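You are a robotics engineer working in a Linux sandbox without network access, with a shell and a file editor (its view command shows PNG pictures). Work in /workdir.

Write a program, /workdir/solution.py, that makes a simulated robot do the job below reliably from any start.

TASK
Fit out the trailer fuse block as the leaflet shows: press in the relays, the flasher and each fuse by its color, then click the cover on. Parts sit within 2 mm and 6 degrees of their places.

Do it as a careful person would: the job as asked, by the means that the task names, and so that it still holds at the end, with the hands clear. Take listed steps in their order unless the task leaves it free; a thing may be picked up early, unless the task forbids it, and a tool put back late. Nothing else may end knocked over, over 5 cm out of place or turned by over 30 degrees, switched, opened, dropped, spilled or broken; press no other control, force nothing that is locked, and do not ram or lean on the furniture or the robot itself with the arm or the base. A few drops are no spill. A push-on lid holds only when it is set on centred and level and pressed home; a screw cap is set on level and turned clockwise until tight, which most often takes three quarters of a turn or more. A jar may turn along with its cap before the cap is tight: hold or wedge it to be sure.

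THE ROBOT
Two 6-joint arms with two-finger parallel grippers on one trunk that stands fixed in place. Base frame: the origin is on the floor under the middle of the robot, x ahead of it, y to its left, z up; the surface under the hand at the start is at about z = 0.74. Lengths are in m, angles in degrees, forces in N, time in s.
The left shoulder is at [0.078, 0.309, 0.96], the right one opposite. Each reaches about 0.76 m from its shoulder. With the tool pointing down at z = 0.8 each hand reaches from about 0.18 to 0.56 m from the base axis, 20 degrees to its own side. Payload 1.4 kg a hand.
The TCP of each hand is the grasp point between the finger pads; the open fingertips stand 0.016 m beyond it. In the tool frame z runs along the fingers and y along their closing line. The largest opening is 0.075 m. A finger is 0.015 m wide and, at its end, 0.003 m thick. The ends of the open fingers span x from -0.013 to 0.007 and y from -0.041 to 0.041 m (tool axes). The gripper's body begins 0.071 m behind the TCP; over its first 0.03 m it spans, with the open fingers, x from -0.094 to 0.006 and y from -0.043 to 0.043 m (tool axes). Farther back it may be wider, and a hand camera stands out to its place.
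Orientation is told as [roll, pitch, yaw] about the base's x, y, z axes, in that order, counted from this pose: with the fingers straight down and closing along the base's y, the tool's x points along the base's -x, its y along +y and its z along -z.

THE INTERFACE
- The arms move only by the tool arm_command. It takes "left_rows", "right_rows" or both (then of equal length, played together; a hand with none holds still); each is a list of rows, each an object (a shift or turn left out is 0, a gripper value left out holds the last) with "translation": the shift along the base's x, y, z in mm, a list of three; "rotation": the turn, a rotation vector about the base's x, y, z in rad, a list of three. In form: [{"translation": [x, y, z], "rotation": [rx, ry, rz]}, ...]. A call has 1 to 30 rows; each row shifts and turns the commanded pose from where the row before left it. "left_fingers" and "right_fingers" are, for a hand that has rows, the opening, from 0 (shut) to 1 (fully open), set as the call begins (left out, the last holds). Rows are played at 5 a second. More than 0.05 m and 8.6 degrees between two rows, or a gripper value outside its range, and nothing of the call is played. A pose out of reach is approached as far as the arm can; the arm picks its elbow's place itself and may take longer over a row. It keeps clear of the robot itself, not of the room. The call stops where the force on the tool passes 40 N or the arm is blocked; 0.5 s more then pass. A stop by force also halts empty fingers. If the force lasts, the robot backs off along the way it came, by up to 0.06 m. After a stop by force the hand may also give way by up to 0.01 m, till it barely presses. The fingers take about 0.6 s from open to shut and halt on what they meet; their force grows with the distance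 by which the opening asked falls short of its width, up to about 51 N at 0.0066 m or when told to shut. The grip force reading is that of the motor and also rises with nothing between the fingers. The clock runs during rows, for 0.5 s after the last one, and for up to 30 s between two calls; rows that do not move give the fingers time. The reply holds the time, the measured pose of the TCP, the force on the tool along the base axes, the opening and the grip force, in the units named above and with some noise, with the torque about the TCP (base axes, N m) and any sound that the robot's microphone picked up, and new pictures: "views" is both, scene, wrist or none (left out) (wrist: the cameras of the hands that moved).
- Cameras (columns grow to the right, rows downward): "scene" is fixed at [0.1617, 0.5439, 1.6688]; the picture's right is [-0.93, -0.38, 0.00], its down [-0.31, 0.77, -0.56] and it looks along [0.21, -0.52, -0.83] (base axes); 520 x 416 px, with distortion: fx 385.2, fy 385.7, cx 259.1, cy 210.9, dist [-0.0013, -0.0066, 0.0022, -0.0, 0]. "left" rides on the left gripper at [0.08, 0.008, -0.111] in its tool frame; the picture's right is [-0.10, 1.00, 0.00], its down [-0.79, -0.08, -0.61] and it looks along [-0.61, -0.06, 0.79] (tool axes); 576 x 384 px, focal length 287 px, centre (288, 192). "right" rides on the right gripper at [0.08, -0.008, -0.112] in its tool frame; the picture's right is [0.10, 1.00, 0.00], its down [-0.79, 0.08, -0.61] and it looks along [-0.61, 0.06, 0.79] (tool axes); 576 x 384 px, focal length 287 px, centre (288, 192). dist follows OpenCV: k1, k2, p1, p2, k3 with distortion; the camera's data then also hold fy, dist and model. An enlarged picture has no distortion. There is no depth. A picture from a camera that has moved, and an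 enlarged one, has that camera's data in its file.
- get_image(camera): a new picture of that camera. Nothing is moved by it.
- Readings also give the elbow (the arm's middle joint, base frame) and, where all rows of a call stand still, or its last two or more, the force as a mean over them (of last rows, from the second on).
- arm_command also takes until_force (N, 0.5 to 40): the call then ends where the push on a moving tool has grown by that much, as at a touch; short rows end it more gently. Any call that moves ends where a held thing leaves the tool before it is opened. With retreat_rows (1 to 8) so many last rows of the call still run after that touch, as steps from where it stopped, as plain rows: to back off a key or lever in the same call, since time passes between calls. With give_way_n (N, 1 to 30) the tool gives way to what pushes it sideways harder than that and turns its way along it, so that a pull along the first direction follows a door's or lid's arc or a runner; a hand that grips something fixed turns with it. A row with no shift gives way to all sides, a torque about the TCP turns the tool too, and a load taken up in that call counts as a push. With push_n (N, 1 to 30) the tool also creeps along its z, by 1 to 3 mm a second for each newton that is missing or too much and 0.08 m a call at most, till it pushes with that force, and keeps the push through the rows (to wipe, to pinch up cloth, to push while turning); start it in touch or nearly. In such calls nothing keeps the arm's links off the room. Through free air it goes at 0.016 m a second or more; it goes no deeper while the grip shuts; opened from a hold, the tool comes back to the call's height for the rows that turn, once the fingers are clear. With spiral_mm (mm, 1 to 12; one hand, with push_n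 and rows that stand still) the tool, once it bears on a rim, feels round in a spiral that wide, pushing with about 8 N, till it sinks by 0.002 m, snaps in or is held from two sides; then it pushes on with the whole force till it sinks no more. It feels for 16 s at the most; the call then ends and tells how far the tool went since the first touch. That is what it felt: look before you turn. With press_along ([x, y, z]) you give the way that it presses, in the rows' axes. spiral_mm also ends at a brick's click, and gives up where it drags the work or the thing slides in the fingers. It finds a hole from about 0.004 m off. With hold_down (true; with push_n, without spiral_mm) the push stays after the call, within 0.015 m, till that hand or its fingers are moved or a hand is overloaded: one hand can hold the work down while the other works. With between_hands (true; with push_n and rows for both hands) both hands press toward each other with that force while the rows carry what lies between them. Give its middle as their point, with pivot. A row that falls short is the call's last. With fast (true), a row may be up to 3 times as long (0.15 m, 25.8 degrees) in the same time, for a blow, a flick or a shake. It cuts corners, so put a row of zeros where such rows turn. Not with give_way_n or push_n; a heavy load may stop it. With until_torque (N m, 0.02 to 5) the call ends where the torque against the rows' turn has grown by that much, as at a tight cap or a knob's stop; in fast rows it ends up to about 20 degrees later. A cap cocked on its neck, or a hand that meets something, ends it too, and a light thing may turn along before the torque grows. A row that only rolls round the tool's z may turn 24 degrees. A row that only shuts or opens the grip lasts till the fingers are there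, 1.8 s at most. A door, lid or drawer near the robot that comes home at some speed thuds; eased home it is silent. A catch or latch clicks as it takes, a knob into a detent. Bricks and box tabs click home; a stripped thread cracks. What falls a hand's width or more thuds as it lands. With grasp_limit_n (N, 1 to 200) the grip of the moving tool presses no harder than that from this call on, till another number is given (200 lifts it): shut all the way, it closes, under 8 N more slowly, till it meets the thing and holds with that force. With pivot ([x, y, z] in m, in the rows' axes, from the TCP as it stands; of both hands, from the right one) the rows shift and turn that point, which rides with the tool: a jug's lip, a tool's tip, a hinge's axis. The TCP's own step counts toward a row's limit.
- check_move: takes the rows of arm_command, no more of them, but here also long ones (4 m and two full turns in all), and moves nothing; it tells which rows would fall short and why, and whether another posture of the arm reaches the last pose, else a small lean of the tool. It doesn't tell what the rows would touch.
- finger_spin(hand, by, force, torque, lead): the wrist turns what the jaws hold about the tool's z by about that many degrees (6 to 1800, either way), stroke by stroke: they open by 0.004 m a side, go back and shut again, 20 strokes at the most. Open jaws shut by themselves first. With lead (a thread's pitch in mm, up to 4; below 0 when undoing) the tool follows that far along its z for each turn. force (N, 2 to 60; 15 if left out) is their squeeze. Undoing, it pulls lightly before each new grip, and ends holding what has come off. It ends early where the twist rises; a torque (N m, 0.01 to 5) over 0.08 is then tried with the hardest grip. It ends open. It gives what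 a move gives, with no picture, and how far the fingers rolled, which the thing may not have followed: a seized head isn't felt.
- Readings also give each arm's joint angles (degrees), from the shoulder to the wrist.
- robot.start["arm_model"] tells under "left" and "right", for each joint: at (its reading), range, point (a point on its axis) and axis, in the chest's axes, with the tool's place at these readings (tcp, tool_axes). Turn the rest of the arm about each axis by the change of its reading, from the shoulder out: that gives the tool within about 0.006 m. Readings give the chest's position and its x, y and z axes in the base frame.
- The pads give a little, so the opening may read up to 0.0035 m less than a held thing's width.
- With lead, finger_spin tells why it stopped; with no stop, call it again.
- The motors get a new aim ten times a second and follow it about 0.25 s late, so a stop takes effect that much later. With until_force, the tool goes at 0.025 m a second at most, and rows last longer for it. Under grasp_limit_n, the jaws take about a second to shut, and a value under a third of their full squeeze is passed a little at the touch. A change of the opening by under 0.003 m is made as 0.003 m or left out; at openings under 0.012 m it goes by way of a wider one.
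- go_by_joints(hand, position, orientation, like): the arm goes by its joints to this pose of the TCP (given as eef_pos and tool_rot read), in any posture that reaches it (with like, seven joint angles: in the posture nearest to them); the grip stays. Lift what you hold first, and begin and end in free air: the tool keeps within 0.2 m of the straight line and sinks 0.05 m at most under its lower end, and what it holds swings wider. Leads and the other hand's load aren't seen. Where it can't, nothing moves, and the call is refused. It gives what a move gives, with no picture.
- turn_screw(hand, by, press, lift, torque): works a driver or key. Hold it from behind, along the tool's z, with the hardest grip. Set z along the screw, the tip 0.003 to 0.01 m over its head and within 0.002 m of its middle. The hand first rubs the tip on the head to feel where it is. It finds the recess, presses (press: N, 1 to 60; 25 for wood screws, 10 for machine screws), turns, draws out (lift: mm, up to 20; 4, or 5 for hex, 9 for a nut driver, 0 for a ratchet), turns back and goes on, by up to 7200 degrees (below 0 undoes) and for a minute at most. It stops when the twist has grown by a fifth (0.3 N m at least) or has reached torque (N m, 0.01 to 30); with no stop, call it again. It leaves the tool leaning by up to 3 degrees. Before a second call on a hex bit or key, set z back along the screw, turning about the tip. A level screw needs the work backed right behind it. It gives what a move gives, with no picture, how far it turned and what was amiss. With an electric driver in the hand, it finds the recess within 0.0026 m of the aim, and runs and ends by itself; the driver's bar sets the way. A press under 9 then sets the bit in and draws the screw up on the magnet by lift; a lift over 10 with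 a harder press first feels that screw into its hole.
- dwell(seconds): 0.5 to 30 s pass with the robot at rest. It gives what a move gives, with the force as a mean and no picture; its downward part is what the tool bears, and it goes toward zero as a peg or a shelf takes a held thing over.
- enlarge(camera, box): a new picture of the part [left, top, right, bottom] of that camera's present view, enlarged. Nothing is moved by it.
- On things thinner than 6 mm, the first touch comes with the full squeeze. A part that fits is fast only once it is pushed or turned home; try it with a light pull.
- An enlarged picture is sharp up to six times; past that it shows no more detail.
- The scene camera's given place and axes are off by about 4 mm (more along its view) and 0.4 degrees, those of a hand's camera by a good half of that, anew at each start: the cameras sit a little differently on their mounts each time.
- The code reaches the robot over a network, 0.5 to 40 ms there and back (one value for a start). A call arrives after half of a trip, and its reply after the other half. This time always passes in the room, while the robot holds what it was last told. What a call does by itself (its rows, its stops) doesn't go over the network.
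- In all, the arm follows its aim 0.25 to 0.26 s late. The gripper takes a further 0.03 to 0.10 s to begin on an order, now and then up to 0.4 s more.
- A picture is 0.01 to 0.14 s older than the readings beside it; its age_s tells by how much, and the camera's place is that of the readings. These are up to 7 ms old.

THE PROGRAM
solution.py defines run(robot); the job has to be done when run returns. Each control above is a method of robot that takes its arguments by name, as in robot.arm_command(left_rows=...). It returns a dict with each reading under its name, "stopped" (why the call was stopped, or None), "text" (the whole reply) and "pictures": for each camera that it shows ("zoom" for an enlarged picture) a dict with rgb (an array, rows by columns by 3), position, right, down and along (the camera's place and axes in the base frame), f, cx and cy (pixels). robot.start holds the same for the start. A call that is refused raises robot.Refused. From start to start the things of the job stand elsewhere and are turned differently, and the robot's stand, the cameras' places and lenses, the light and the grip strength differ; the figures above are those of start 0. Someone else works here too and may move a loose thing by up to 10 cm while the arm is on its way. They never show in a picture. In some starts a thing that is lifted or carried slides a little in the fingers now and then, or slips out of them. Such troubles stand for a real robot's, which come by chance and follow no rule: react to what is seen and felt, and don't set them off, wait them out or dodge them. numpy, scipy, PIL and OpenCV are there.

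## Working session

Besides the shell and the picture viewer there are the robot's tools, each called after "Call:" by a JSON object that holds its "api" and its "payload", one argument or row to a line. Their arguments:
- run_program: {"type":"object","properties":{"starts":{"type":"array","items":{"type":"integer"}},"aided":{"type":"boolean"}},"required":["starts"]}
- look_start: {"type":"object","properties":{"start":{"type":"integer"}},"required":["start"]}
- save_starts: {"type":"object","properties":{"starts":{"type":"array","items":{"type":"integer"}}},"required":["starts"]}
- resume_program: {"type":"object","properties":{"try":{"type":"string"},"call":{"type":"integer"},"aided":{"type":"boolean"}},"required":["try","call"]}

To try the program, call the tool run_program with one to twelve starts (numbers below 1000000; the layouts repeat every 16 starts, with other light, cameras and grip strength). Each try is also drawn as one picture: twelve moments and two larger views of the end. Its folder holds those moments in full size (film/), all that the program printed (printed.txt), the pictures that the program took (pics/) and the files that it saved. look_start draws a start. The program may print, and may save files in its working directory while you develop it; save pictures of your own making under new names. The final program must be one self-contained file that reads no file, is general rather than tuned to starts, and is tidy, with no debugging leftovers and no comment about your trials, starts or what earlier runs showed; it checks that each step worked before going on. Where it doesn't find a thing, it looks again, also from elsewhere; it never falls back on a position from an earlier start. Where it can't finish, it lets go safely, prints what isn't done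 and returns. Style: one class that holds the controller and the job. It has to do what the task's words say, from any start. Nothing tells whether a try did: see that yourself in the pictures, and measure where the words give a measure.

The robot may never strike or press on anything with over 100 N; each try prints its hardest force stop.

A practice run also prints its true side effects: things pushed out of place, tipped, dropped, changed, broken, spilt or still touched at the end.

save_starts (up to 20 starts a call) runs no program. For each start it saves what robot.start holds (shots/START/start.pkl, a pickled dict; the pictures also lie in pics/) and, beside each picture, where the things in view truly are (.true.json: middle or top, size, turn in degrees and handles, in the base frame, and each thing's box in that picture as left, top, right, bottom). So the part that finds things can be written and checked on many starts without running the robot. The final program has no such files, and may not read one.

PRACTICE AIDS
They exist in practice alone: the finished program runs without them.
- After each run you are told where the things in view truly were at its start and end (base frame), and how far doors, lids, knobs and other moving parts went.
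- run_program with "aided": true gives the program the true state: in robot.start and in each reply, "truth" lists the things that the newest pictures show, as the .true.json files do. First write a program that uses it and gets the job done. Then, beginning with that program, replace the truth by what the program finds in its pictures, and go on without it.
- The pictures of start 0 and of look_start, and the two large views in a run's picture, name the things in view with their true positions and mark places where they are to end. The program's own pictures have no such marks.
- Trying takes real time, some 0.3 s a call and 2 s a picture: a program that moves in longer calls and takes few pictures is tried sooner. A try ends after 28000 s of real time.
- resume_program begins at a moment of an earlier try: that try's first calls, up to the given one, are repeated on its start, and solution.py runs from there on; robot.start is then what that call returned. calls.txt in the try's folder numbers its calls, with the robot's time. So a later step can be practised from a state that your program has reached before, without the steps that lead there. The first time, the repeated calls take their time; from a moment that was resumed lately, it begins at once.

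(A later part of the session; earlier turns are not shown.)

```bash
cd /workdir; cat src/f_bench.py src/e_fit.py
```

```text
# ---------------------------------------------------------------- reading the bench

HUES = {"red": 0, "orange": 22, "yellow": 45, "green": 134, "blue": 223, "purple": 276}
STAND_EDGE = np.array([0.167, 0, 0.865])
RACK_HEIGHT, CELL = 0.018, 0.002
RACK_SIZES = ((0.048, 0.25, RACK_HEIGHT), (0.046, 0.19, RACK_HEIGHT))
CHART = np.mgrid[-0.3:0.2:CELL, -0.54:0.54:CELL, 0:1].transpose(1, 2, 3, 0)[:, :, 0] + [0, 0, RACK_HEIGHT - BLOCK_HEIGHT]


def disc(diameter):
    return cv2.getStructuringElement(cv2.MORPH_ELLIPSE, (int(diameter / CELL) | 1,) * 2)


def morph(mask, operation, diameter):
    return cv2.morphologyEx(mask.astype(np.uint8), operation, disc(diameter)) > 0


def past_stand(eyes, points):
    """Whether eyes see points of the bench past the upper front edge of the robot's stand."""
    sight, edge = eyes - points, STAND_EDGE - points
    return (eyes[..., 0] > STAND_EDGE[0]) | (sight[..., 0] * edge[..., 2] > sight[..., 2] * edge[..., 0])


def unhidden(view, points):
    """Whether points of the base frame are in the picture and not behind the stand or a screen."""
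    towards = unit(view.camera[:3, 3] - points)
    seen = in_picture(view, project(view, points), 2) & past_stand(view.camera[:3, 3], points)
    for planes in screens_in(view, np.eye(4)):
        seen[seen] = ~pierced(planes, points[seen], towards[seen])
    return seen


def well_placed(uv):
    """Whether pixels of a wide view lie inside it and beside the open fingers."""
    aside = abs(uv[..., 0] - 288)
    return (aside < 255) & (uv[..., 1] > 25) & (uv[..., 1] < np.where(aside > 190, 250, 150))


def colours(rgb, white):
    """Hue, saturation and value, with the table's top as white."""
    return np.moveaxis(cv2.cvtColor((rgb / white).astype(np.float32), cv2.COLOR_RGB2HSV), -1, 0)


def hue_distance(hue, name):
    return abs((hue - HUES[name] + 180) % 360 - 180)


def has_hue(hue, saturation, name, least, leeway=1.0):
    """Orange has to be more vivid than the racks' wood."""
    return ((hue_distance(hue, name) < leeway * (12 if HUES[name] < 90 else 24))
            & (saturation > (0.59 if name == "orange" else least)))


def chart_view(view, block):
    """The bench as seen from above, cell by cell, with the steepness of the view on each cell."""
    points = at(block, CHART)
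    seen = morph(unhidden(view, points.reshape(-1, 3)).reshape(points.shape[:2]), cv2.MORPH_ERODE, 0.016)
    steep = seen * unit(view.camera[:3, 3] - points)[..., 2]
    rgb = sample(cv2.GaussianBlur(view.rgb.astype(np.float32), (0, 0), 0.8), project(view, points)) + 3
    near = rgb[(steep > 0.5) & (abs(CHART[..., 0] + 0.065) < 0.14) & (abs(CHART[..., 1]) < 0.43) & ~ON_BOARD]
    white = view.white
    if len(near) > 500:
        near = near[near[:, 1] >= np.percentile(near[:, 1], 30)]
        warmth = near[:, 0] / near[:, 1]
        white = np.median(near[warmth <= np.median(warmth)], axis=0)
    hue, saturation, value = colours(rgb, white)
    return SimpleNamespace(steep=steep, white=white, hue=hue, saturation=saturation, value=value,
                           wood=(abs(hue - 25) < 12) & (saturation > 0.27) & (saturation < 0.58) & (value > 0.72),
                           bare=(saturation < 0.09) & (value > 0.55) & (value < 1.25))


ON_BOARD = (abs(CHART[..., 0]) < 0.074) & (abs(CHART[..., 1]) < 0.132)


def blurred(cells, width):
    return cv2.GaussianBlur(cells.astype(np.float32), (0, 0), width / CELL)


def signs_of(part, seen):
    """How much each cell of a chart looks like the part."""
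    if part.shape is FUSE:
        return has_hue(seen.hue, seen.saturation, part.colour, 0.45) & (seen.value > (0.75 if part.colour == "orange" else 0.3))
    if part.shape is FLASHER:
        level = np.log(seen.value + 0.05)
        return 3 * abs(level - blurred(level, 0.006)) * (seen.saturation < 0.45) * ~seen.wood
    if part.shape is COVER:
        return morph((seen.value < 0.8) & (seen.saturation < 0.3), cv2.MORPH_OPEN, 0.03)
    return morph(seen.value < 0.4, cv2.MORPH_OPEN, 0.008)


def merged(charts, layers):
    """The mean of one layer of each chart, in which the steep views count most."""
    weights = [seen.steep ** 6 for seen in charts]
    return sum(w * layer for w, layer in zip(weights, layers)) / np.maximum(sum(weights), 0.1)


def spots(part, charts, taken):
    """The places on the charts that look a little like the part, the likeliest first."""
    bench = blurred(merged(charts, [seen.bare | seen.wood for seen in charts]), 0.025)
    signs = merged(charts, [signs_of(part, seen) for seen in charts]) * np.where(taken, 0.25, 1)
    score = blurred(signs, 0.04 if part.shape is COVER else 0.009) * np.clip(bench / 0.5, 0.2, 1) ** (part.shape is not COVER)
    top = (score > 0.025) & (score == cv2.dilate(score, disc(0.045))) & (abs(CHART[..., 0] + 0.05) < 0.2)
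    return CHART[top][np.argsort(-score[top])]


def find_racks(wood, block):
    """Boxes where the racks' outlines cover the most of the chart's votes for wood."""
    wood, racks = np.where(ON_BOARD, -1, wood).astype(np.float32), []
    for size in RACK_SIZES:
        span = np.mgrid[-70:71, -70:71, 0:1].transpose(1, 2, 3, 0)[:, :, 0] * CELL
        best = (0,)
        for angle in range(-90, 90, 2):
            cover = cv2.filter2D(wood, -1, (box_distance(box(turn("z", angle), size), span) < 0).astype(np.float32))
            best = max(best, (cover.max(), angle, np.unravel_index(cover.argmax(), cover.shape)))
        if best[0] > 0.2 * size[0] * size[1] / CELL ** 2:
            racks.append(box(block @ shift(*CHART[best[2]]) @ shift(z=-RACK_HEIGHT / 2) @ turn("z", best[1]), size))
            wood[box_distance(racks[-1], at(block, CHART)) < 0.005] = -1
    return racks


LEAFLET_FEET = np.array([shift(x, 0.24, -BLOCK_HEIGHT) @ turn("z", angle)
                         for x in np.arange(0.04, 0.2, 0.004) for angle in range(-20, 21, 2)])


def leaflet_votes(view, block):
    """For each pose that the leaflet's foot may have, how much of it has bare table before it and paper behind."""
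    probes = np.mgrid[-0.012:0.0121:0.008, -0.18:0.181:0.01, 0:1].reshape(3, -1).T
    points = placed(block @ LEAFLET_FEET, probes)
    red = np.log(sample(view.rgb[..., 0].astype(np.float32), project(view, points)) + 5).reshape(len(points), 4, -1)
    seen = unhidden(view, points.reshape(-1, 3)).reshape(red.shape).all(1)
    step = red[:, 2] - red[:, :2].max(1) - abs(red[:, 0] - red[:, 1])
    return (np.clip(step / 0.1, 0, 1) * seen).sum(1)


def attitudes(shape, whole=False):
    """The ways in which a part can rest on a flat top; those that look alike only once, unless whole."""
    spins = range(0, 360 if whole or shape is RELAY else 180, 30 if shape is FLASHER else 90)
    lying = [turn("x", 90) @ turn("z", spin) for spin in spins] * (shape is not COVER)
    return lying + [np.eye(4)] * (shape is RELAY or shape is COVER) + [turn("x", 180)] * (shape is RELAY or shape is FLASHER)


def steady(shape, T):
    """Whether a part would be laid down in this attitude: not on its head, nor a fuse on its edge."""
    return abs(T[2, 1]) > 0.5 if shape is FUSE else T[2, 2] > -0.5


def resting(shape, attitude, level):
    """The pose with this attitude whose middle lies over the origin and whose lowest point is at the level."""
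    T = attitude @ shift(*-shape.middle)
    return shift(z=level - at(T, shape.corners)[:, 2].min()) @ T


def may_carry(top, point, tops):
    """Whether a point lies over this top and over none of the others, as far as their places are known."""
    return all(beside_box(one, point) * (1 if one is top else -1) < 0.01 for one in tops)


def settled(shape, T, tops):
    """The pose nearest to T in which the part lies on one of the tops or is plugged into it."""
    up, middle = T[2, :3], at(T, shape.middle)
    flat = unit(up * [1, 1, 0] if shape is FLASHER and abs(up[2]) < 0.7 else np.where(abs(up) == abs(up).max(), up, 0))
    attitude = pose(T[:3, :3] @ rot(np.cross(flat, up)))
    under = [top for top in tops + [TABLE] if may_carry(top, middle, tops)] or [TABLE]
    rests = [resting(shape, attitude, top.top) for top in under]
    rests += [shift(z=top.top) @ attitude for top in under if top is not TABLE and flat[2] > 0.5]
    return shift(*middle[:2]) @ min(rests, key=lambda rest: abs(rest[2, 3] - T[2, 3]))


def along_ray(view, shape, T, height):
    """Moves a pose along the camera's ray through it until the shape's middle is at this height."""
    middle = at(T, shape.middle)
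    return shift(*on_plane(view, project(view, middle), height) - middle) @ T


def in_frame(T, doubt):
    """A covariance along the base's axes, as one along the axes of T."""
    R = np.kron(np.eye(2), T[:3, :3])
    return R.T @ doubt @ R


def looks_like(view, part, T):
    """Whether the picture has the part's colour within its body."""
    shape = part.shape
    grid = np.mgrid[-1:1:5j, -1:1:5j, -1:1:5j].reshape(3, -1).T
    points = at(T, shape.middle + grid * np.r_[0.55 * shape.corners.max(0)[:2], 0.6 * shape.middle[2]])
    points = points[unhidden(view, points)]
    if len(points) < 10:
        return False
    hue, saturation, value = colours(sample(view.rgb, project(view, points))[None] + 3.0, view.white)[:, 0]
    if shape is FUSE:
        lit = np.angle(((saturation * value) ** 3 * np.exp(1j * np.radians(hue))).sum(), deg=True)
        return (part.colour == min(HUES, key=lambda name: hue_distance(lit, name))
                and has_hue(hue, saturation, part.colour, 0.3, 1.35).mean() > 0.5)
    return np.median(saturation) < 0.4 and (shape is not RELAY or np.percentile(value, 35) < 0.6)


def stripe_shown(view, T):
    """How much brighter a relay's head is at its stripe than at its other three sides, if the head is seen."""
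    line = np.linspace([-10, -9, 26.6], [-10, 9, 26.6], 9) * MM
    points = [at(T @ turn("z", spin), line) for spin in (0, 90, 180, 270)]
    if T[:3, 2] @ unit(view.camera[:3, 3] - points[0][4]) < 0.2:
        return 0.0
    light = [np.percentile(sample(view.rgb, project(view, p[shown])).mean(1), 30) if shown.sum() > 3 else np.nan
             for p in points for shown in [unhidden(view, p)]]
    return float(np.clip(np.nan_to_num(np.log((light[0] + 10) / (np.fmax.reduce(light[1:]) + 10))), -1, 1))


def base_shown(view, T):
    """How much darker a flasher is round its base than round its head."""
    angle = np.arctan2(*at(inv(T), view.camera[:3, 3])[1::-1]) + np.linspace(-1, 1, 15)
    rings = [at(T, np.c_[r * np.cos(angle), r * np.sin(angle), 0 * angle + z] * MM) for r, z in ((15.2, 1.3), (14, 28))]
    shown = unhidden(view, rings[0]) & unhidden(view, rings[1])
    base, head = (sample(view.rgb, project(view, ring)).mean(1) + 10 for ring in rings)
    return float(np.clip(np.median(np.log(head / base)[shown]), -1, 1)) if shown.sum() > 3 else 0.0


def best_fit(view, part, tries):
    """Fits the part from each (start, expected pose, doubt) and keeps the fit that explains the picture best."""
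    reaches = (4, 2, 1.5, 1) if part.shape is COVER else (2, 1.5, 1, 0.6)
    fits = [fit_shape(view, part.shape, start, doubt, home, reaches) for start, home, doubt in tries]
    fits = [fit for fit in fits if fit and looks_like(view, part, fit.pose)]
    for fit in fits:
        count = len(fit.hits)
        marks = stripe_shown if part.shape is RELAY else base_shown if part.shape is FLASHER else None
        fit.rating = ((fit.hits - 0.2).sum() / np.sqrt(count * (count + 30)) / 0.8 - 0.004 * fit.strain
                      + (0.1 * marks(view, fit.pose) if marks else 0))
    return max(fits, key=lambda fit: fit.rating, default=None)


def rests_in(view, shape, point, reach):
    """How a part may rest near a point: (its pose over the origin, the top under it, whether that is usual)."""
    rests = []
    for top in [TABLE] + [one for one in view.tops if beside_box(one, point) < reach]:
        rests += [(resting(shape, T, top.top), top, top is TABLE and steady(shape, T)) for T in attitudes(shape)]
        rests += [(shift(z=top.top), top, top is not view.tops[-1])] if top is not TABLE else []
    return rests


def recognise(view, part, point, reach):
    """The best fit of a part that rests, in any attitude, near a point of the picture."""
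    shape, found, fits = part.shape, {True: [], False: []}, []
    yaws = range(0, 180, 3) if shape is COVER else range(0, 360, 12)
    for rest, top, usual in rests_in(view, shape, point, reach):
        height = at(rest, shape.middle)[2]
        place = shift(*on_plane(view, project(view, point), height)[:2])
        matches = match_outline(view, shape, [place @ turn("z", yaw) @ rest for yaw in yaws], reach)
        matches = ((score, along_ray(view, shape, T, height)) for score, T in sorted(matches, key=lambda match: -match[0]))
        found[usual] += itertools.islice(((score, T) for score, T in matches if may_carry(top, at(T, shape.middle), view.tops)
                                          and looks_like(view, part, T)), 3)
    for usual, matches in found.items():
        starts = [T for _, T in sorted(matches, key=lambda match: -match[0])[:8 if usual else 4]]
        fit = best_fit(view, part, [(T, T, in_frame(T, doubt_of((4, 4, 3), (4, 4, 10)))) for T in starts])
        if fit:
            fit.rating -= 0.1 * (not usual)
            fits.append(fit)
    return max(fits, key=lambda one: one.rating, default=None)


def track(view, part, T, doubt, reach):
    """The best fit of a part that is expected at the pose T, with a covariance along its own axes.

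    With a wide reach, the part may also prove to be spun about its axis."""
    shape = part.shape
    variances, axes = np.linalg.eigh(doubt[3:, 3:] * np.outer(*[[1, 1, shape is not FLASHER]] * 2))
    steps = np.arange(-2, 2.1, 0.5) if variances[2] > np.radians(2.5) ** 2 else [0]
    tilts = [shift(*shape.middle) @ pose(rot(axes[:, 2] * np.sqrt(variances[2]) * k)) @ shift(*-shape.middle) for k in steps]
    matches = sorted(match_outline(view, shape, [T @ tilt for tilt in tilts], reach), key=lambda match: -match[0])
    starts = [start for _, start in matches[:2]]
    fit = best_fit(view, part, [(start, T, doubt) for start in starts + [T]])
    angles = (90, 180, 270) if shape is RELAY else [*range(-75, -10, 15), *range(15, 91, 15)] if shape is FLASHER else ()
    spins = [turn("z", angle) for angle in angles if reach > 0.006]
    spun = best_fit(view, part, [((fit.pose if fit else starts[0]) @ spin, T @ spin, in_frame(spin, doubt)) for spin in spins])
    return spun if spun and (not fit or spun.rating > fit.rating + 0.04) else fit

# ---------------------------------------------------------------- fitting shapes to pictures

def tones(view):
    """The picture with its darks spread, its colour differences stressed and its grain smoothed."""
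    if not hasattr(view, "tones"):
        root = np.sqrt(cv2.GaussianBlur(view.rgb.astype(np.float32), (0, 0), 0.7) + 8)
        grey = root.mean(2, keepdims=True)
        view.tones = (grey + 1.5 * (root - grey)) / np.float32(np.sqrt(3))
    return view.tones


def edge_maps(view, scale):
    """How clearly an edge runs through each pixel of the shrunk picture, for twelve directions of its normal."""
    kept = vars(view).setdefault("edge_maps", {})
    if scale in kept:
        return kept[scale]
    small = cv2.resize(tones(view), None, fx=scale, fy=scale, interpolation=cv2.INTER_AREA)
    gx, gy = cv2.Scharr(small, -1, 1, 0) / 16, cv2.Scharr(small, -1, 0, 1) / 16
    xx, xy, yy = (gx * gx).sum(2), (gx * gy).sum(2), (gy * gy).sum(2)
    maps = []
    for angle in np.arange(12) * np.pi / 12:
        c, s = np.float32(np.cos(angle)), np.float32(np.sin(angle))
        across = np.maximum(c * c * xx + 2 * c * s * xy + s * s * yy, 0)
        clear = np.sqrt(across / (across + 0.5)) * (across / (xx + yy + 1e-6)) ** 4
        maps.append(cv2.GaussianBlur(clear, (0, 0), 0.8))
    return kept.setdefault(scale, np.array(maps))


def screens_in(view, T):
    """The planes of what may hide things in this view, in the frame of the pose T."""
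    screens = [planes @ inv(place) @ T for place, planes in view.screens]
    for top in view.tops:
        plugged = T[2, 2] > 0.9 and box_distance(top, T[:3, 3]) < 0.008
        sides = np.c_[np.vstack([np.eye(3), -np.eye(3)]), 3 * MM - np.tile(top.half, 2)]
        screens.append(SOCKET if plugged else sides @ top.inverse @ T)
    return screens


def match_outline(view, shape, guesses, reach):
    """Slides each guessed pose's outline over the picture, by up to reach. Gives (score, pose) for each."""
    step = max(0.8 * MM, shape.corners.max() / 45)
    depth = np.linalg.norm(guesses[0][:3, 3] - view.camera[:3, 3])
    scale = min(1.0, 2 ** (round(3 * np.log2(depth / (view.f * step))) / 3))
    span = int(reach * view.f / depth * scale) + 1
    maps = np.pad(edge_maps(view, scale), ((0, 0), (span, span), (span, span)), constant_values=0.15)
    windows = np.lib.stride_tricks.sliding_window_view(maps, (2 * span + 1, 2 * span + 1), axis=(1, 2))
    found = []
    for T in guesses:
        seen = outline(shape, at(inv(T), view.camera[:3, 3]), screens_in(view, T))
        uv = project(view, at(T, seen.points))
        along = project(view, at(T, seen.points + seen.tangents * MM)) - uv
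        way = np.round(np.arctan2(along[:, 0], -along[:, 1]) * 12 / np.pi).astype(int) % 12
        u, v = np.round((uv + 0.5) * scale - 0.5).astype(int).T
        inside = (u >= 0) & (v >= 0) & (u < windows.shape[2]) & (v < windows.shape[1])
        weight = np.linalg.norm(along, axis=1) * depth / view.f / MM
        score = np.tensordot(weight[inside], windows[way[inside], v[inside], u[inside]] - 0.15, 1)
        score /= np.sqrt(weight.sum() + 20)
        row, column = np.unravel_index(score.argmax(), score.shape)
        middle = at(inv(view.camera), T[:3, 3])
        moved = np.r_[np.array([column - span, row - span]) / scale / view.f * middle[2], 0]
        found.append((score.max(), shift(*view.camera[:3, :3] @ moved) @ T))
    return found


def edge_offsets(view, T, seen, reach):
    """For each outline point, how far out along its normal the picture's edge lies, and how clear it is."""
    steps = np.linspace(-1, 1, 41) * (reach + 0.6 * MM)
    probes = (seen.points[:, None, None] + seen.normals[:, None, None] * steps[:, None, None]
              + seen.tangents[:, None, None] * np.array([[-0.5], [0], [0.5]]) * MM)
    uv = project(view, at(T, probes))
    pixel = np.linalg.norm(T[:3, 3] - view.camera[:3, 3]) / view.f
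    width = max(0.8 * pixel, 0.15 * MM, reach / 8) / (steps[1] - steps[0])
    slope = gaussian_filter1d(sample(tones(view), uv).mean(2), width, axis=1, order=1, mode="nearest")
    slope = np.linalg.norm(slope, axis=2) * width * 2.5
    crest = np.zeros_like(slope, bool)
    crest[:, 1:-1] = (slope[:, 1:-1] >= slope[:, :-2]) & (slope[:, 1:-1] > slope[:, 2:])
    clear = crest * slope / (slope + 0.8)
    best = np.clip((clear * np.exp(-0.5 * (steps / reach) ** 2)).argmax(1), 1, 39)
    inside = in_picture(view, uv[:, 20, 1], 3)
    return (steps[0] + peak_place(slope, best) * (steps[1] - steps[0]),
            np.clip(clear[np.arange(len(best)), best] * 2 - 0.25, 0, 1) * inside, inside)


def fit_shape(view, shape, T, doubt, home, reaches):
    """Refines a shape's pose on a picture's edges.

    doubt is the covariance, in the shape's frame, of its way from the expected pose (home)."""
    prior, eye = np.linalg.inv(doubt), view.camera[:3, 3]
    for reach in np.array(reaches) * MM:
        seen = outline(shape, at(inv(T), eye), screens_in(view, T))
        if len(seen.points) < 15:
            return None
        offset, clear, inside = edge_offsets(view, T, seen, reach)
        found = at(T, seen.points + seen.normals * offset[:, None])
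        planes = unit(np.cross(found - eye, seen.tangents @ T[:3, :3].T))
        points, planes, clear = seen.points[inside], planes[inside], clear[inside]
        if len(points) < 15:
            return None
        for k in range(5):
            local = planes @ T[:3, :3]
            miss = ((at(T, points) - eye) * planes).sum(1)
            J = np.c_[local, np.cross(points, local)]
            weight = clear / (1 + (miss / (reach * (0.8 if k < 2 else 0.5))) ** 2) ** 2 / (0.4 * MM) ** 2
            information = J.T @ (J * weight[:, None]) + prior
            T = T @ twist(-np.linalg.solve(information, J.T @ (weight * miss) + prior @ untwist(inv(home) @ T)))
    away = untwist(inv(home) @ T)
    return SimpleNamespace(pose=T, spread=np.linalg.inv(information), strain=away @ prior @ away,
                           hits=clear * np.exp(-0.5 * (miss / (0.4 * reach)) ** 2))


def doubt_of(millimetres, degrees):
    return np.diag(np.r_[np.broadcast_to(millimetres, 3) * MM, np.radians(np.broadcast_to(degrees, 3))] ** 2)
```

```bash
cd /workdir; cat src/q_act.py src/r_run.py
```

```text
    # ------------------------------------------------------------ taking and giving

    def sight(self, hand, part, doubt, reach):
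        """Corrects the pose of a part that the hand is about to take. False if the picture doesn't show it there."""
        view = self.look_for(hand, part, at(part.pose, part.shape.middle), reach)
        fit = track(view, part, part.pose, with_roll(part.shape, in_frame(part.pose, doubt)), reach)
        self.trace("sight", part.name, hand, fit and (round(fit.rating, 2), mm(inv(part.pose) @ fit.pose)))
        if reach > 0.01 and not self.holder(part):
            middle = at(part.pose, part.shape.middle)
            fresh = recognise(view, part, middle, reach)
            self.trace("  fresh", fresh and (round(fresh.rating, 2), mm(inv(part.pose) @ fresh.pose)))
            fit = fresh if fresh and (not fit or fresh.rating > fit.rating + 0.06) else fit
        view.fit = fit  # trace
        if not fit or fit.rating < 0.8 * CONVINCING:
            return False
        part.pose = min(twins(part.shape, fit.pose), key=lambda twin: angle_between(twin, part.pose))
        return True

    def sight_shift(self, hand, point, rise, most):
        """The shift along the camera's ray, of limited length, that raises a point by so much."""
        ray = unit(point - (self.tool(hand) @ self.arms[hand].mount)[:3, 3])
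        return shift(*ray * np.clip(rise / ray[2], -most, most))

    def holder(self, part):
        return next((hand for hand, arm in self.arms.items() if arm.load is part), None)

    def holds(self, hand):
        """Whether the fingers stand as far apart as they should on the hand's load."""
        return -0.0045 < self.gap(hand) - self.arms[hand].width < 0.0015

    def reach_round(self, hand, part, k, back):
        """From just off the part, leads the open fingers to its sides, against the direction back.

        Where the picture puts the part too deep and the fingers meet the top under it, the touch is believed."""
        grasp, margin = part.shape.grasps.poses[k], (self.gap(hand) - part.shape.grasps.widths[k]) / 2
        entry = ((at(part.pose, part.shape.hull) - at(part.pose @ grasp, TIP)) @ back).max() + 0.003
        if not (self.glide(hand, shift(*back * (entry + 0.012)) @ part.pose @ grasp)
                and self.sight(hand, part, doubt_of(2.5, 1.5), 0.005)):
            return False
        for _ in range(3):
            self.close_in(hand, part.pose @ grasp, back, entry + 0.006, 0, 1)
            if self.close_in(hand, part.pose @ grasp, back, entry, 0.002, 2)[1] > BLOCKED:
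                return False
            self.sight(hand, part, doubt_of(1.5, 0.7), 0.004)
            if abs(at(inv(shift(*back * entry) @ part.pose @ grasp) @ self.tool(hand), TIP)[1]) < 0.7 * margin:
                break
        for distance in np.linspace(entry, 0, int(entry / 0.007) + 2)[1:-1]:
            if self.close_in(hand, part.pose @ grasp, back, distance, 0.002, 2, distance > 0.003)[1] > BLOCKED:
                return False
        for _ in range(2):
            aside, short = self.close_in(hand, part.pose @ grasp, back, 0, 0.0017, 3, free=False)
            sunk = min(short, (settled(part.shape, part.pose, self.tops()) - part.pose)[2, 3])
            if sunk < 0.002 or aside > 0.004 or self.holder(part):
                break
            part.pose = self.sight_shift(hand, part.pose[:3, 3], sunk, 0.008) @ part.pose
        return aside < 0.004 and -0.004 < short < 0.004 + min(part.misses[k], 3) * MM * (not self.holder(part))

    def take(self, hand, part, k, back):
        """Closes in on the part against the direction back and grips it. False if that fails."""
        arm, grasps = self.arms[hand], part.shape.grasps
        if not self.reach_round(hand, part, k, back):
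            return False
        held, opening = inv(self.tool(hand)) @ part.pose, self.gap(hand)
        arm.width = grasps.widths[k]
        self.send(hand, [arm.motors] * 3, 0)
        self.trace("shut", hand, self.gap(hand), "off", mm(held @ grasps.poses[k]))
        if not self.holds(hand):
            self.send(hand, [arm.motors] * 2, opening)
            return False
        arm.load, arm.held, arm.attempts = part, squared_up(part.shape, held), 0
        arm.taken, arm.grasp, part.daring = arm.held, k, 0.0
        return True

    def let_go(self, hand, opening, back):
        """Opens the fingers where they stand and draws them off along a direction."""
        arm = self.arms[hand]
        self.send(hand, [arm.motors])
        self.send(hand, [arm.motors] * 2, opening)
        arm.load = None
        self.withdraw(hand, back)

    def withdraw(self, hand, back, distance=HOVER):
        goal = shift(*back * distance) @ self.tool(hand)
        self.nudge(hand, between(self.tool(hand), goal, 0.006 / distance), free=False)
        return self.glide(hand, goal, 0.012)

    def check_hold(self, hand, block=None):
        """Makes sure that the load is still in the fingers, and sees how it sits there."""
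        arm, part, tool = self.arms[hand], self.arms[hand].load, self.tool(hand)
        part.last_seen = tool[:3, 3]
        if self.gap(hand) < arm.width - 0.0045:
            arm.load = part.pose = None
            raise Setback("it slipped out of the fingers")
        shape, expected = part.shape, tool @ arm.taken
        view = self.look_for(hand, part, at(tool @ arm.held, shape.middle), 0.008, block)
        fit, slid = (track(view, part, expected, with_roll(shape, in_frame(arm.taken, doubt)), reach) for doubt, reach in (
            (doubt_of((1.5, 0.5, 1.5), (0.7, 2, 0.7)), 0.003), (doubt_of((5, 0.6, 5), (1, 8, 1)), 0.007 if block is None else 0.006)))
        self.trace("hold", hand, *[f and (round(f.rating, 2), mm(inv(tool) @ f.pose @ inv(arm.taken) @ shift(*TIP) ) ) for f in (fit, slid)])
        if slid and slid.rating > max(CONVINCING, fit.rating + 0.08 if fit else 0):
            arm.taken, fit = inv(tool) @ slid.pose, slid
        view.fit = fit  # trace
        if fit and fit.rating > 0.6 * CONVINCING:
            arm.held = inv(tool) @ fit.pose

    def lift(self, hand, part, opening):
        """Lifts the gripped part. If it is wedged, rocks it under the pull, and lets go before the fingers slip off."""
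        arm, start = self.arms[hand], self.tool(hand)

        def rise():
            return at(self.tool(hand), TIP)[2] - at(start, TIP)[2]

        self.withdraw(hand, UP)
        first, lying = rise(), start @ arm.held
        rocking = self.solve(hand, np.array([shift(z=HOVER) @ lying @ turn("x", angle) @ inv(arm.held) for angle in ROCKING]))
        for _ in range(0 if np.isnan(rocking).any() else 8):
            self.trace("rise", round(rise(), 4), self.force(hand), self.gap(hand))
            if rise() > min(0.6 * HOVER, first + 0.007) or not self.follow(hand, rocking):
                break
        if rise() > 0.6 * HOVER:
            return
        self.let_go(hand, opening, way_out(start))
        raise Setback("it is wedged fast")

    def has_room(self, hand, part, T):
        """Whether the hand, as open as it is, can just get to this pose round the part."""
        room = clearances(hand, T[None], hand_balls(self.gap(hand)), [TABLE] + self.obstacles(but=part))[0]
        return joint_room(self.solve(hand, T)) > 1 and room[0] > 0 and room[1:].min() > -0.0025 - part.daring

    def pick(self, part):
        """Takes a resting part with the hand and the grasp that suit it best. What fails is shunned from then on."""
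        grasps = part.shape.grasps
        for _ in range(4):
            planned = part.pose = settled(part.shape, part.pose, self.tops())
            cost, hand, k, opening = self.plan_pick(part)
            self.trace("plan", part.name, round(cost, 1), hand, k, grasps.names[k], opening)
            if not np.isfinite(cost):
                part.pose, part.daring = None, min(part.daring + 0.002, 0.008)
                raise Setback("no grasp reaches it")
            if not self.travel(hand, hovering(planned @ grasps.poses[k]), opening):
                shun(part, k)
                raise Setback("the way to it is barred")
            if not self.sight(hand, part, doubt_of((8, 8, 4), (2, 2, 6)), 0.02):
                shun(part, k, 0.5)
                part.pose = None
                self.examine(part, at(planned, part.shape.middle))
                raise Setback("it isn't where it was seen")
            place = settled(part.shape, part.pose, self.tops())
            if (angle_between(planned, place) < 10 and np.linalg.norm((planned - place)[:3, 3]) < 0.015
                    and self.has_room(hand, part, place @ grasps.poses[k])):
                back = way_out(place @ grasps.poses[k])
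                if self.take(hand, part, k, back):
                    return self.lift(hand, part, opening)
                shun(part, k)
                self.withdraw(hand, back)
                raise Setback("the grasp missed")
            shun(part, k, 0.3)
        raise Setback("the pictures don't agree on how it lies")

    def hand_over(self, part, offer, k):
        """The left hand holds the part out, and the right one takes it by its head."""
        left, grasps = self.arms["left"], part.shape.grasps
        part.failed_offers.append(offer)
        need(self.travel("left", offer), "the left hand didn't get to the meeting")
        self.check_hold("left")
        planned = part.pose = self.tool("left") @ left.held
        back, start = planned[:3, 2], planned @ grasps.poses[k]
        part.misses[k] += 0.5
        need(self.travel("right", shift(*back * 2 * HOVER) @ start, grasps.widths[k] + 0.012, beside=True),
             "the right hand didn't get to the meeting")
        seen = self.glide("right", shift(*back * HOVER) @ start) and self.sight("right", part, doubt_of(6, 2.5), 0.015)
        spin = yaw_of(inv(planned) @ part.pose)
        if seen and abs(spin) > 12:
            left.held = left.taken = left.held @ turn("z", spin if part.shape is FLASHER else 90 * round(spin / 90))
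        elif seen and self.take("right", part, k, back):
            part.misses[k] -= 0.5
            part.failed_offers.pop()
            return self.let_go("left", left.width + 0.014, -self.tool("left")[:3, 2])
        self.glide("right", shift(*back * 2 * HOVER) @ start)
        raise Setback("the right hand couldn't take it")

    def set_down(self, hand, part, place, opening):
        """Lays the part on the bench, to take it anew."""
        arm = self.arms[hand]
        need(self.travel(hand, shift(z=HOVER) @ place @ inv(arm.held)), "the way to the free place is barred")
        self.check_hold(hand)
        goal = place @ inv(arm.held)
        self.glide(hand, shift(z=0.016) @ goal, 0.012)
        for height in np.arange(0.01, -0.013, -0.003):
            self.nudge(hand, shift(z=height) @ goal, free=height > 0.005)
            above = at(self.tool(hand), TIP)[2] - at(goal, TIP)[2]
            self.trace("lower", round(height, 3), round(above, 4))
            if above - height > 0.0035 and height < 0:
                break
        part.pose, part.last_seen = place, place[:3, 3]
        self.let_go(hand, opening, way_out(goal))

    # ------------------------------------------------------------ pressing in

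    def block_by_marks(self, view, block):
        """The block's pose from its labels and its open slots, or None."""
        arm, fits = self.arms["right"], []
        view.screens += [(block @ one.seat, planes) for one in self.parts if one.seated for planes in one.shape.planes[:2]]
        view.screens += [(view.tool @ arm.held, planes) for planes in (arm.load.shape.planes if arm.load else ())]
        for x, y in ((0, 0), (5, 0), (-5, 0), (0, 5), (0, -5), (10, 0), (-10, 0)):
            guess = block @ shift(x * MM, y * MM)
            visible = unhidden(view, at(guess, MARKS.points))
            fit = fit_block(view, inv(view.camera) @ guess, visible=visible, tilt=0.012) if visible.sum() > 30 else None
            if (fit and fit.support > 0.45 * visible.sum()
                    and abs((inv(self.block) @ view.camera @ fit.pose)[1, 3]) < FUSE_PITCH * MM / 2):
                fits.append(fit)
                if fit.support > 0.8 * visible.sum():
                    break
        fit = max(fits, key=lambda one: one.support, default=None)
        self.trace("marks", len(fits), fit and (fit.support, fit.slots), visible.sum())
        return fit and view.camera @ fit.pose

    def block_by_filling(self, view, block):
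        """The block's pose from the outlines of all its parts, or None."""
        arm = self.arms["right"]
        view.screens += [(view.tool @ arm.held, COVER.planes[1])] if arm.load else []
        starts = [match_outline(view, FILLING, [block], 0.015)[0][1], block]
        fits = [fit_shape(view, FILLING, start, doubt_of(8, 0.8), block, (3, 2, 1.5, 1)) for start in starts]
        fit = max(filter(None, fits), key=lambda one: one.hits.mean(), default=None)
        self.trace("filling", fit and (len(fit.hits), fit.hits.mean().round(2)))
        view.shape, view.fit = FILLING, fit  # trace
        return fit.pose if fit and len(fit.hits) > 100 and fit.hits.mean() > 0.3 else None

    def sight_seat(self, part, block):
        """The block's pose from a close picture round the part's seat; the former one if that shows too little."""
        if part.shape is COVER:
            seen = self.block_by_filling(self.look("right", block[:3, 3], 1.25), block)
        else:
            seen = self.block_by_marks(self.look("right", at(block, part.seat[:3, 3] * [0.5, 0.85, 1] + [-0.02, 0, 0]), 1.7), block)
        self.trace("seat", seen is not None and mm(inv(block @ part.seat) @ seen @ part.seat))
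        return block if seen is None else seen

    def over_seat(self, seat, height):
        """The tool's pose that puts the load's lowest point this high over the seat, with no needless turn."""
        arm, tool = self.arms["right"], self.tool("right")
        pins = arm.load.shape.pins
        ideal = seat @ shift(z=pins + height) @ inv(arm.held)
        if angle_between(tool, ideal) > (0.5 if arm.load.shape is COVER else 1.5):
            return ideal
        return shift(*at(seat, [0, 0, height]) - at(tool @ arm.held, [0, 0, -pins])) @ tool

    def pins_over(self, seat):
        """Where the middle of the load's lowest points is, in the seat's frame."""
        arm = self.arms["right"]
        return at(inv(seat) @ self.tool("right") @ arm.held, [0, 0, -arm.load.shape.pins])

    def push(self, force, wiggle=0.0):
        """Presses the right hand's load straight down with about this force. True if it is heard to snap home.

        A wiggle turns it by so many degrees in the way in which it most easily sits askew in the fingers."""
        arm, tool = self.arms["right"], forward("right", self.arms["right"].motors)
        J = jacobian("right", arm.motors, at(tool @ arm.held, [0, 0, -arm.load.shape.pins]))
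        turning = np.linalg.solve(J, np.r_[0, 0, 0, wiggle * (UP if arm.load.shape is FLASHER else tool[:3, 1])])
        way = np.degrees(np.linalg.solve(J, [0, 0, -MM, 0, 0, 0])) + turning
        lead = self.lead("right", arm.motors, np.clip(way / 0.01, -1, 1))
        self.send("right", [arm.motors + np.degrees(-J[2] * force / STIFFNESS) + turning + lead] * 2)
        self.trace("push", force, wiggle, self.force("right"), self.gap("right"), self.snapped)
        return self.snapped

    def enter(self, part, spin, block, offset):
        """Leads the pins into their slots. Gives the block's pose and whether they went in."""
        arm = self.arms["right"]
        for _ in range(3):
            for heights in ((0.014,), (0.009, 0.005), (0.002,)):
                block = self.sight_seat(part, block) if heights[0] < 0.01 else block
                seat = shift(*offset) @ block @ part.seat @ spin
                for height in heights:
                    self.nudge("right", self.over_seat(seat, height))
                    self.trace("  pins", height, (self.pins_over(seat) / MM).round(1))
            if (abs(self.pins_over(seat)[:2]) < (0.003 if part.shape is FUSE else 0.002, 0.0018)).all():
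                break
        for height in (-0.001, -0.004):
            self.nudge("right", self.over_seat(seat, height), free=False)
            self.trace("  pins", height, (self.pins_over(seat) / MM).round(1))
        if self.push(4) or self.push(7):
            return block, True
        block = self.sight_seat(part, block)
        self.check_hold("right", block)
        pins = self.pins_over(block @ part.seat @ spin)
        self.trace("entered?", (pins / MM).round(1))
        if pins[2] > -0.002:
            T = self.tool("right") @ arm.held
            T = self.sight_shift("right", at(T, [0, 0, -part.shape.pins]), -pins[2], 0.002) @ T
            arm.held = arm.taken = inv(self.tool("right")) @ T
        return block, pins[2] < -0.002

    def grip_higher(self, opening, least):
        """Leaves the load in its slots and grips it higher up, if the fingers end too near to its underside."""
        arm = self.arms["right"]
        over = at(inv(arm.held), TIP + np.outer([-5.8, 5.8], [MM, 0, 0]))[:, 2].min()
        self.trace("over", round(over, 4))
        if over > least:
            return
        tool = self.tool("right")
        self.send("right", [arm.motors])
        self.send("right", [arm.motors] * 2, opening)
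        self.close_in("right", shift(z=least + 0.004 - over) @ tool, UP, 0, 0.0017, 3, free=False)
        arm.held = arm.taken = squared_up(arm.load.shape, inv(self.tool("right")) @ tool @ arm.held)
        self.send("right", [arm.motors] * 3, 0)
        self.check_hold("right")

    def press_in(self, part, spin, opening):
        """Carries the part to its seat and presses it home."""
        arm, block = self.arms["right"], self.block
        hover, pushes = (0.06, COVER_PUSHES) if part.shape is COVER else (0.035, PUSHES)
        need(self.travel("right", self.over_seat(block @ part.seat @ spin, hover)), "the way to the block is barred")
        block = self.sight_seat(part, block)
        self.check_hold("right", block)
        for height in np.arange(hover - 0.008, 0.018, -0.007):
            self.nudge("right", self.over_seat(block @ part.seat @ spin, height))
        self.snapped, least = False, 0.003
        for offset, roll in FLASHER_TRIES if part.shape is FLASHER else TRIES:
            aside = self.tool("right")[:3, 0] * [MM, MM, 0] * offset
            block, entered = self.enter(part, spin @ turn("z", roll), block, aside)
            if entered:
                self.grip_higher(opening, least)
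                force, least = next((force for force, wiggle in pushes if self.push(force, wiggle)), None), 0.006
                if force:
                    self.push(min(force + 3, 31))
                    part.pose, part.seated = self.block @ part.seat, True
                    self.let_go("right", opening, UP)
                    return self.check_seated(part, block)
            self.send("right", [arm.motors])
            self.glide("right", shift(z=0.02 - self.pins_over(block @ part.seat @ spin)[2]) @ self.tool("right"), 0.005)
            self.check_hold("right", block)
        raise Setback("it doesn't go in")

    def check_seated(self, part, block):
        """Looks whether the part sits home in its seat; if two pictures deny it, it has to be taken again."""
        for back in (0.03, 0.02):
            tool = self.tool("right")
            self.travel("right", shift(*unit(tool[:3, 0] * [1, 1, 0]) * back) @ tool)
            block = self.sight_seat(part, block)
            seat = block @ part.seat
            view = self.look_for("right", part, at(seat, part.shape.middle), 0.008, block)
            fit = track(view, part, seat, doubt_of((0.7, 0.7, 4), 2), 0.006)
            view.fit = fit  # trace
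            self.trace("seated?", part.name, fit and (round(fit.rating, 2), mm(inv(seat) @ fit.pose)))
            if not fit or fit.rating < CONVINCING or (inv(seat) @ fit.pose)[2, 3] < 0.003:
                return
        part.pose, part.seated = self.block @ inv(block) @ fit.pose, False
        raise Setback("it stands proud of its seat")

    # ------------------------------------------------------------ the whole job

    def step(self, part):
        """Takes the part one step nearer to its seat, from wherever it is."""
        hand = self.holder(part)
        if hand is None:
            if part.pose is None:
                self.search(part)
            return self.pick(part)
        self.check_hold(hand)
        arm, meeting = self.arms[hand], (np.inf,)
        if hand == "right":
            spins = np.array(twins(part.shape, np.eye(4)))
            costs, openings = self.stance_costs(hand, part, self.block @ part.seat @ spins @ inv(arm.held),
                                                np.full(len(spins), arm.width))
            self.trace("seating", costs.round(1), openings)
            if costs.min() < np.inf and arm.held[2, 2] < -0.45 and arm.attempts < 2:
                arm.attempts += 1
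                return self.press_in(part, spins[costs.argmin()], openings[costs.argmin()])
        elif part.shape is not COVER and arm.attempts < 4:
            meeting = self.plan_meeting(part, arm.held, arm.width, self.seat_costs(part), self.giving_poses(part))
            self.trace("meeting", round(meeting[0], 1), meeting[2] is not None and (part.shape.grasps.names[meeting[2]], mm(meeting[1] @ DOWN)))
        if meeting[0] > STAGING:
            cost, *staging = self.plan_staging(hand, part, arm.held, arm.width, self.router(part))
            self.trace("staging", cost, staging[0] is not None and mm(staging[0]))
            if cost + STAGING - 4 <= meeting[0]:
                shun(part, arm.grasp, 0.3 if np.isfinite(cost) else 2)
                return self.set_down(hand, part, *(staging if np.isfinite(cost) else self.plan_laying(hand, part)))
        arm.attempts += 1
        self.hand_over(part, *meeting[1:])

    def fit(self, part):
        for _ in range(24):
            try:
                self.step(part)
            except Setback as setback:
                print(f"{part.name}: {setback}")
                self.trace("SETBACK", part.name, setback)
            if part.seated:
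                return
        raise LookupError(f"the {part.name} could not be fitted")

    def get_ready(self):
        """Finds the block, calibrates both arms on it and surveys the bench."""
        self.follow("left", self.swing("left", self.tool("left"), REST["left"]), opening=WIDEST)
        if not self.find_the_block():
            raise LookupError("the fuse block is nowhere to be seen")
        for hand in ("right", "left"):
            if not self.learn_arm(hand):
                raise LookupError(f"the {hand} hand's camera doesn't show the block well enough")
        self.learn_bench()

    def clear_hands(self):
        """Lays down what a hand still holds, and takes both hands off the bench."""
        for hand, arm in self.arms.items():
            if arm.load:
                with contextlib.suppress(Setback):
                    self.set_down(hand, arm.load, *self.plan_laying(hand, arm.load))
            if self.block is not None:
                self.travel(hand, REST[hand])

    def run(self):
        try:
            self.get_ready()
            for part in self.parts:
                self.fit(part)
        except (LookupError, self.robot.Refused) as failure:
            print(f"Stopped: {failure}.")
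        self.clear_hands()
        missing = [part.name for part in self.parts if not part.seated]
        print(f"Not fitted: {', '.join(missing)}." if missing else "All parts are pressed in and the cover is on.")
```

```bash
cd /workdir; ls runs | tail -30; ls runs/038_start125 | head -30; du -sh runs; cat t51.py; cat mksol.py; cat final.py
```

```text
029_start89
029_start90
029_start92
030_start12
031_start101
031_start108
031_start124
031_start94
032_start108
033_start108
034_start103
034_start107
034_start96
034_start99
035_start112
035_start113
035_start114
035_start140
036_start115
036_start116
036_start118
036_start128
037_start119
037_start120
037_start121
037_start122
038_start123
038_start125
038_start126
038_start127
calls.txt
film
film.png
printed.txt
solution.py
state_bench.pkl
state_blue.pkl
state_cal.pkl
state_cover.pkl
state_end.pkl
state_flasher.pkl
state_green.pkl
state_left.pkl
state_orange.pkl
state_purple.pkl
state_red.pkl
state_right.pkl
state_yellow.pkl
trace.txt
views.pkl
4.4G	runs
# t51.py RUN lo hi : believed vs true middle of the fitted part at each view
from dbg import *
V=load('runs/'+sys.argv[1]+'/views.pkl')
for v in V:
    f=getattr(v,'fit',None)
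    if f and v.who in sys.argv[4:] and int(sys.argv[2])<=v.call<=int(sys.argv[3]) and v.shape is not FILLING:
        c=at(f.pose,(v.shape.corners.max(0)+v.shape.corners.min(0))/2)
        ts=[t for t in v.truth if 'leaflet' not in t['name']]
        if not ts: continue
        t=min(ts,key=lambda t:np.linalg.norm(np.array(t['centre'])-c))
        d=(c-np.array(t['centre']))*1000
        ray=unit(c-v.camera[:3,3])
        print(v.call,v.hand[0],v.who,t['name'][:5],'r%.2f'%f.rating,'true',t['centre'],'err',d.round(1),'along %.1f'%(d@ray),'ray',ray.round(2),'q',v.motors.round(0))
"""self-contained tracing build -> solution.py"""
import subprocess,re
subprocess.run('./build.sh',shell=True)
d=open('dbg.py').read(); d=d[d.index('np.set_printoptions'):d.index('def quickcal')].replace("def load(path): return Up(open(path,'rb')).load()\n",'')
d=re.sub(r"    def restore.*\n.*\n",'',d)
f=open('sol_full.py').read(); f=f[f.index('class Full'):]
open('solution.py','w').write(open('job.py').read()+'\nimport sys,time,pickle,traceback,builtins\n'+d+'''
def print(*s,**k):
    if 'file' in k or str(s[0]).startswith(('Stopped','Not','All','real')): builtins.print(*s,**k)
'''+f)
"""job.py -> final_solution.py without tracing"""
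import ast,re,subprocess
subprocess.run('./build.sh',shell=True)
src=open('job.py').read(); lines=src.split('\n'); tree=ast.parse(src); drop=set()
for n in ast.walk(tree):
    if isinstance(n,ast.Expr) and isinstance(n.value,ast.Call) and getattr(n.value.func,'attr','')=='trace':
        drop|=set(range(n.lineno,n.end_lineno+1))
    if isinstance(n,ast.FunctionDef) and n.name=='trace': drop|=set(range(n.lineno-1,n.end_lineno+1))
out='\n'.join(l for k,l in enumerate(lines,1) if k not in drop and '# trace' not in l)
out=out.replace(', names=names.round()','')
out=re.sub(r'\n{4,}','\n\n\n',out)
out=re.sub(r'\n+(\n# -{20,})',r'\n\n\1',out)
out=re.sub(r'\n+(\n    # -{20,})',r'\n\1',out)
out=out.rstrip()+'\n\n\ndef run(robot):\n    FuseBlockJob(robot).run()\n'
assert 'trace' not in out and 'mm(' not in out, [l for l in out.split('\n') if 'trace' in l or 'mm(' in l]
compile(out,'x','exec'); open('final_solution.py','w').write(out); print(len(out.split('\n')),'lines')
```

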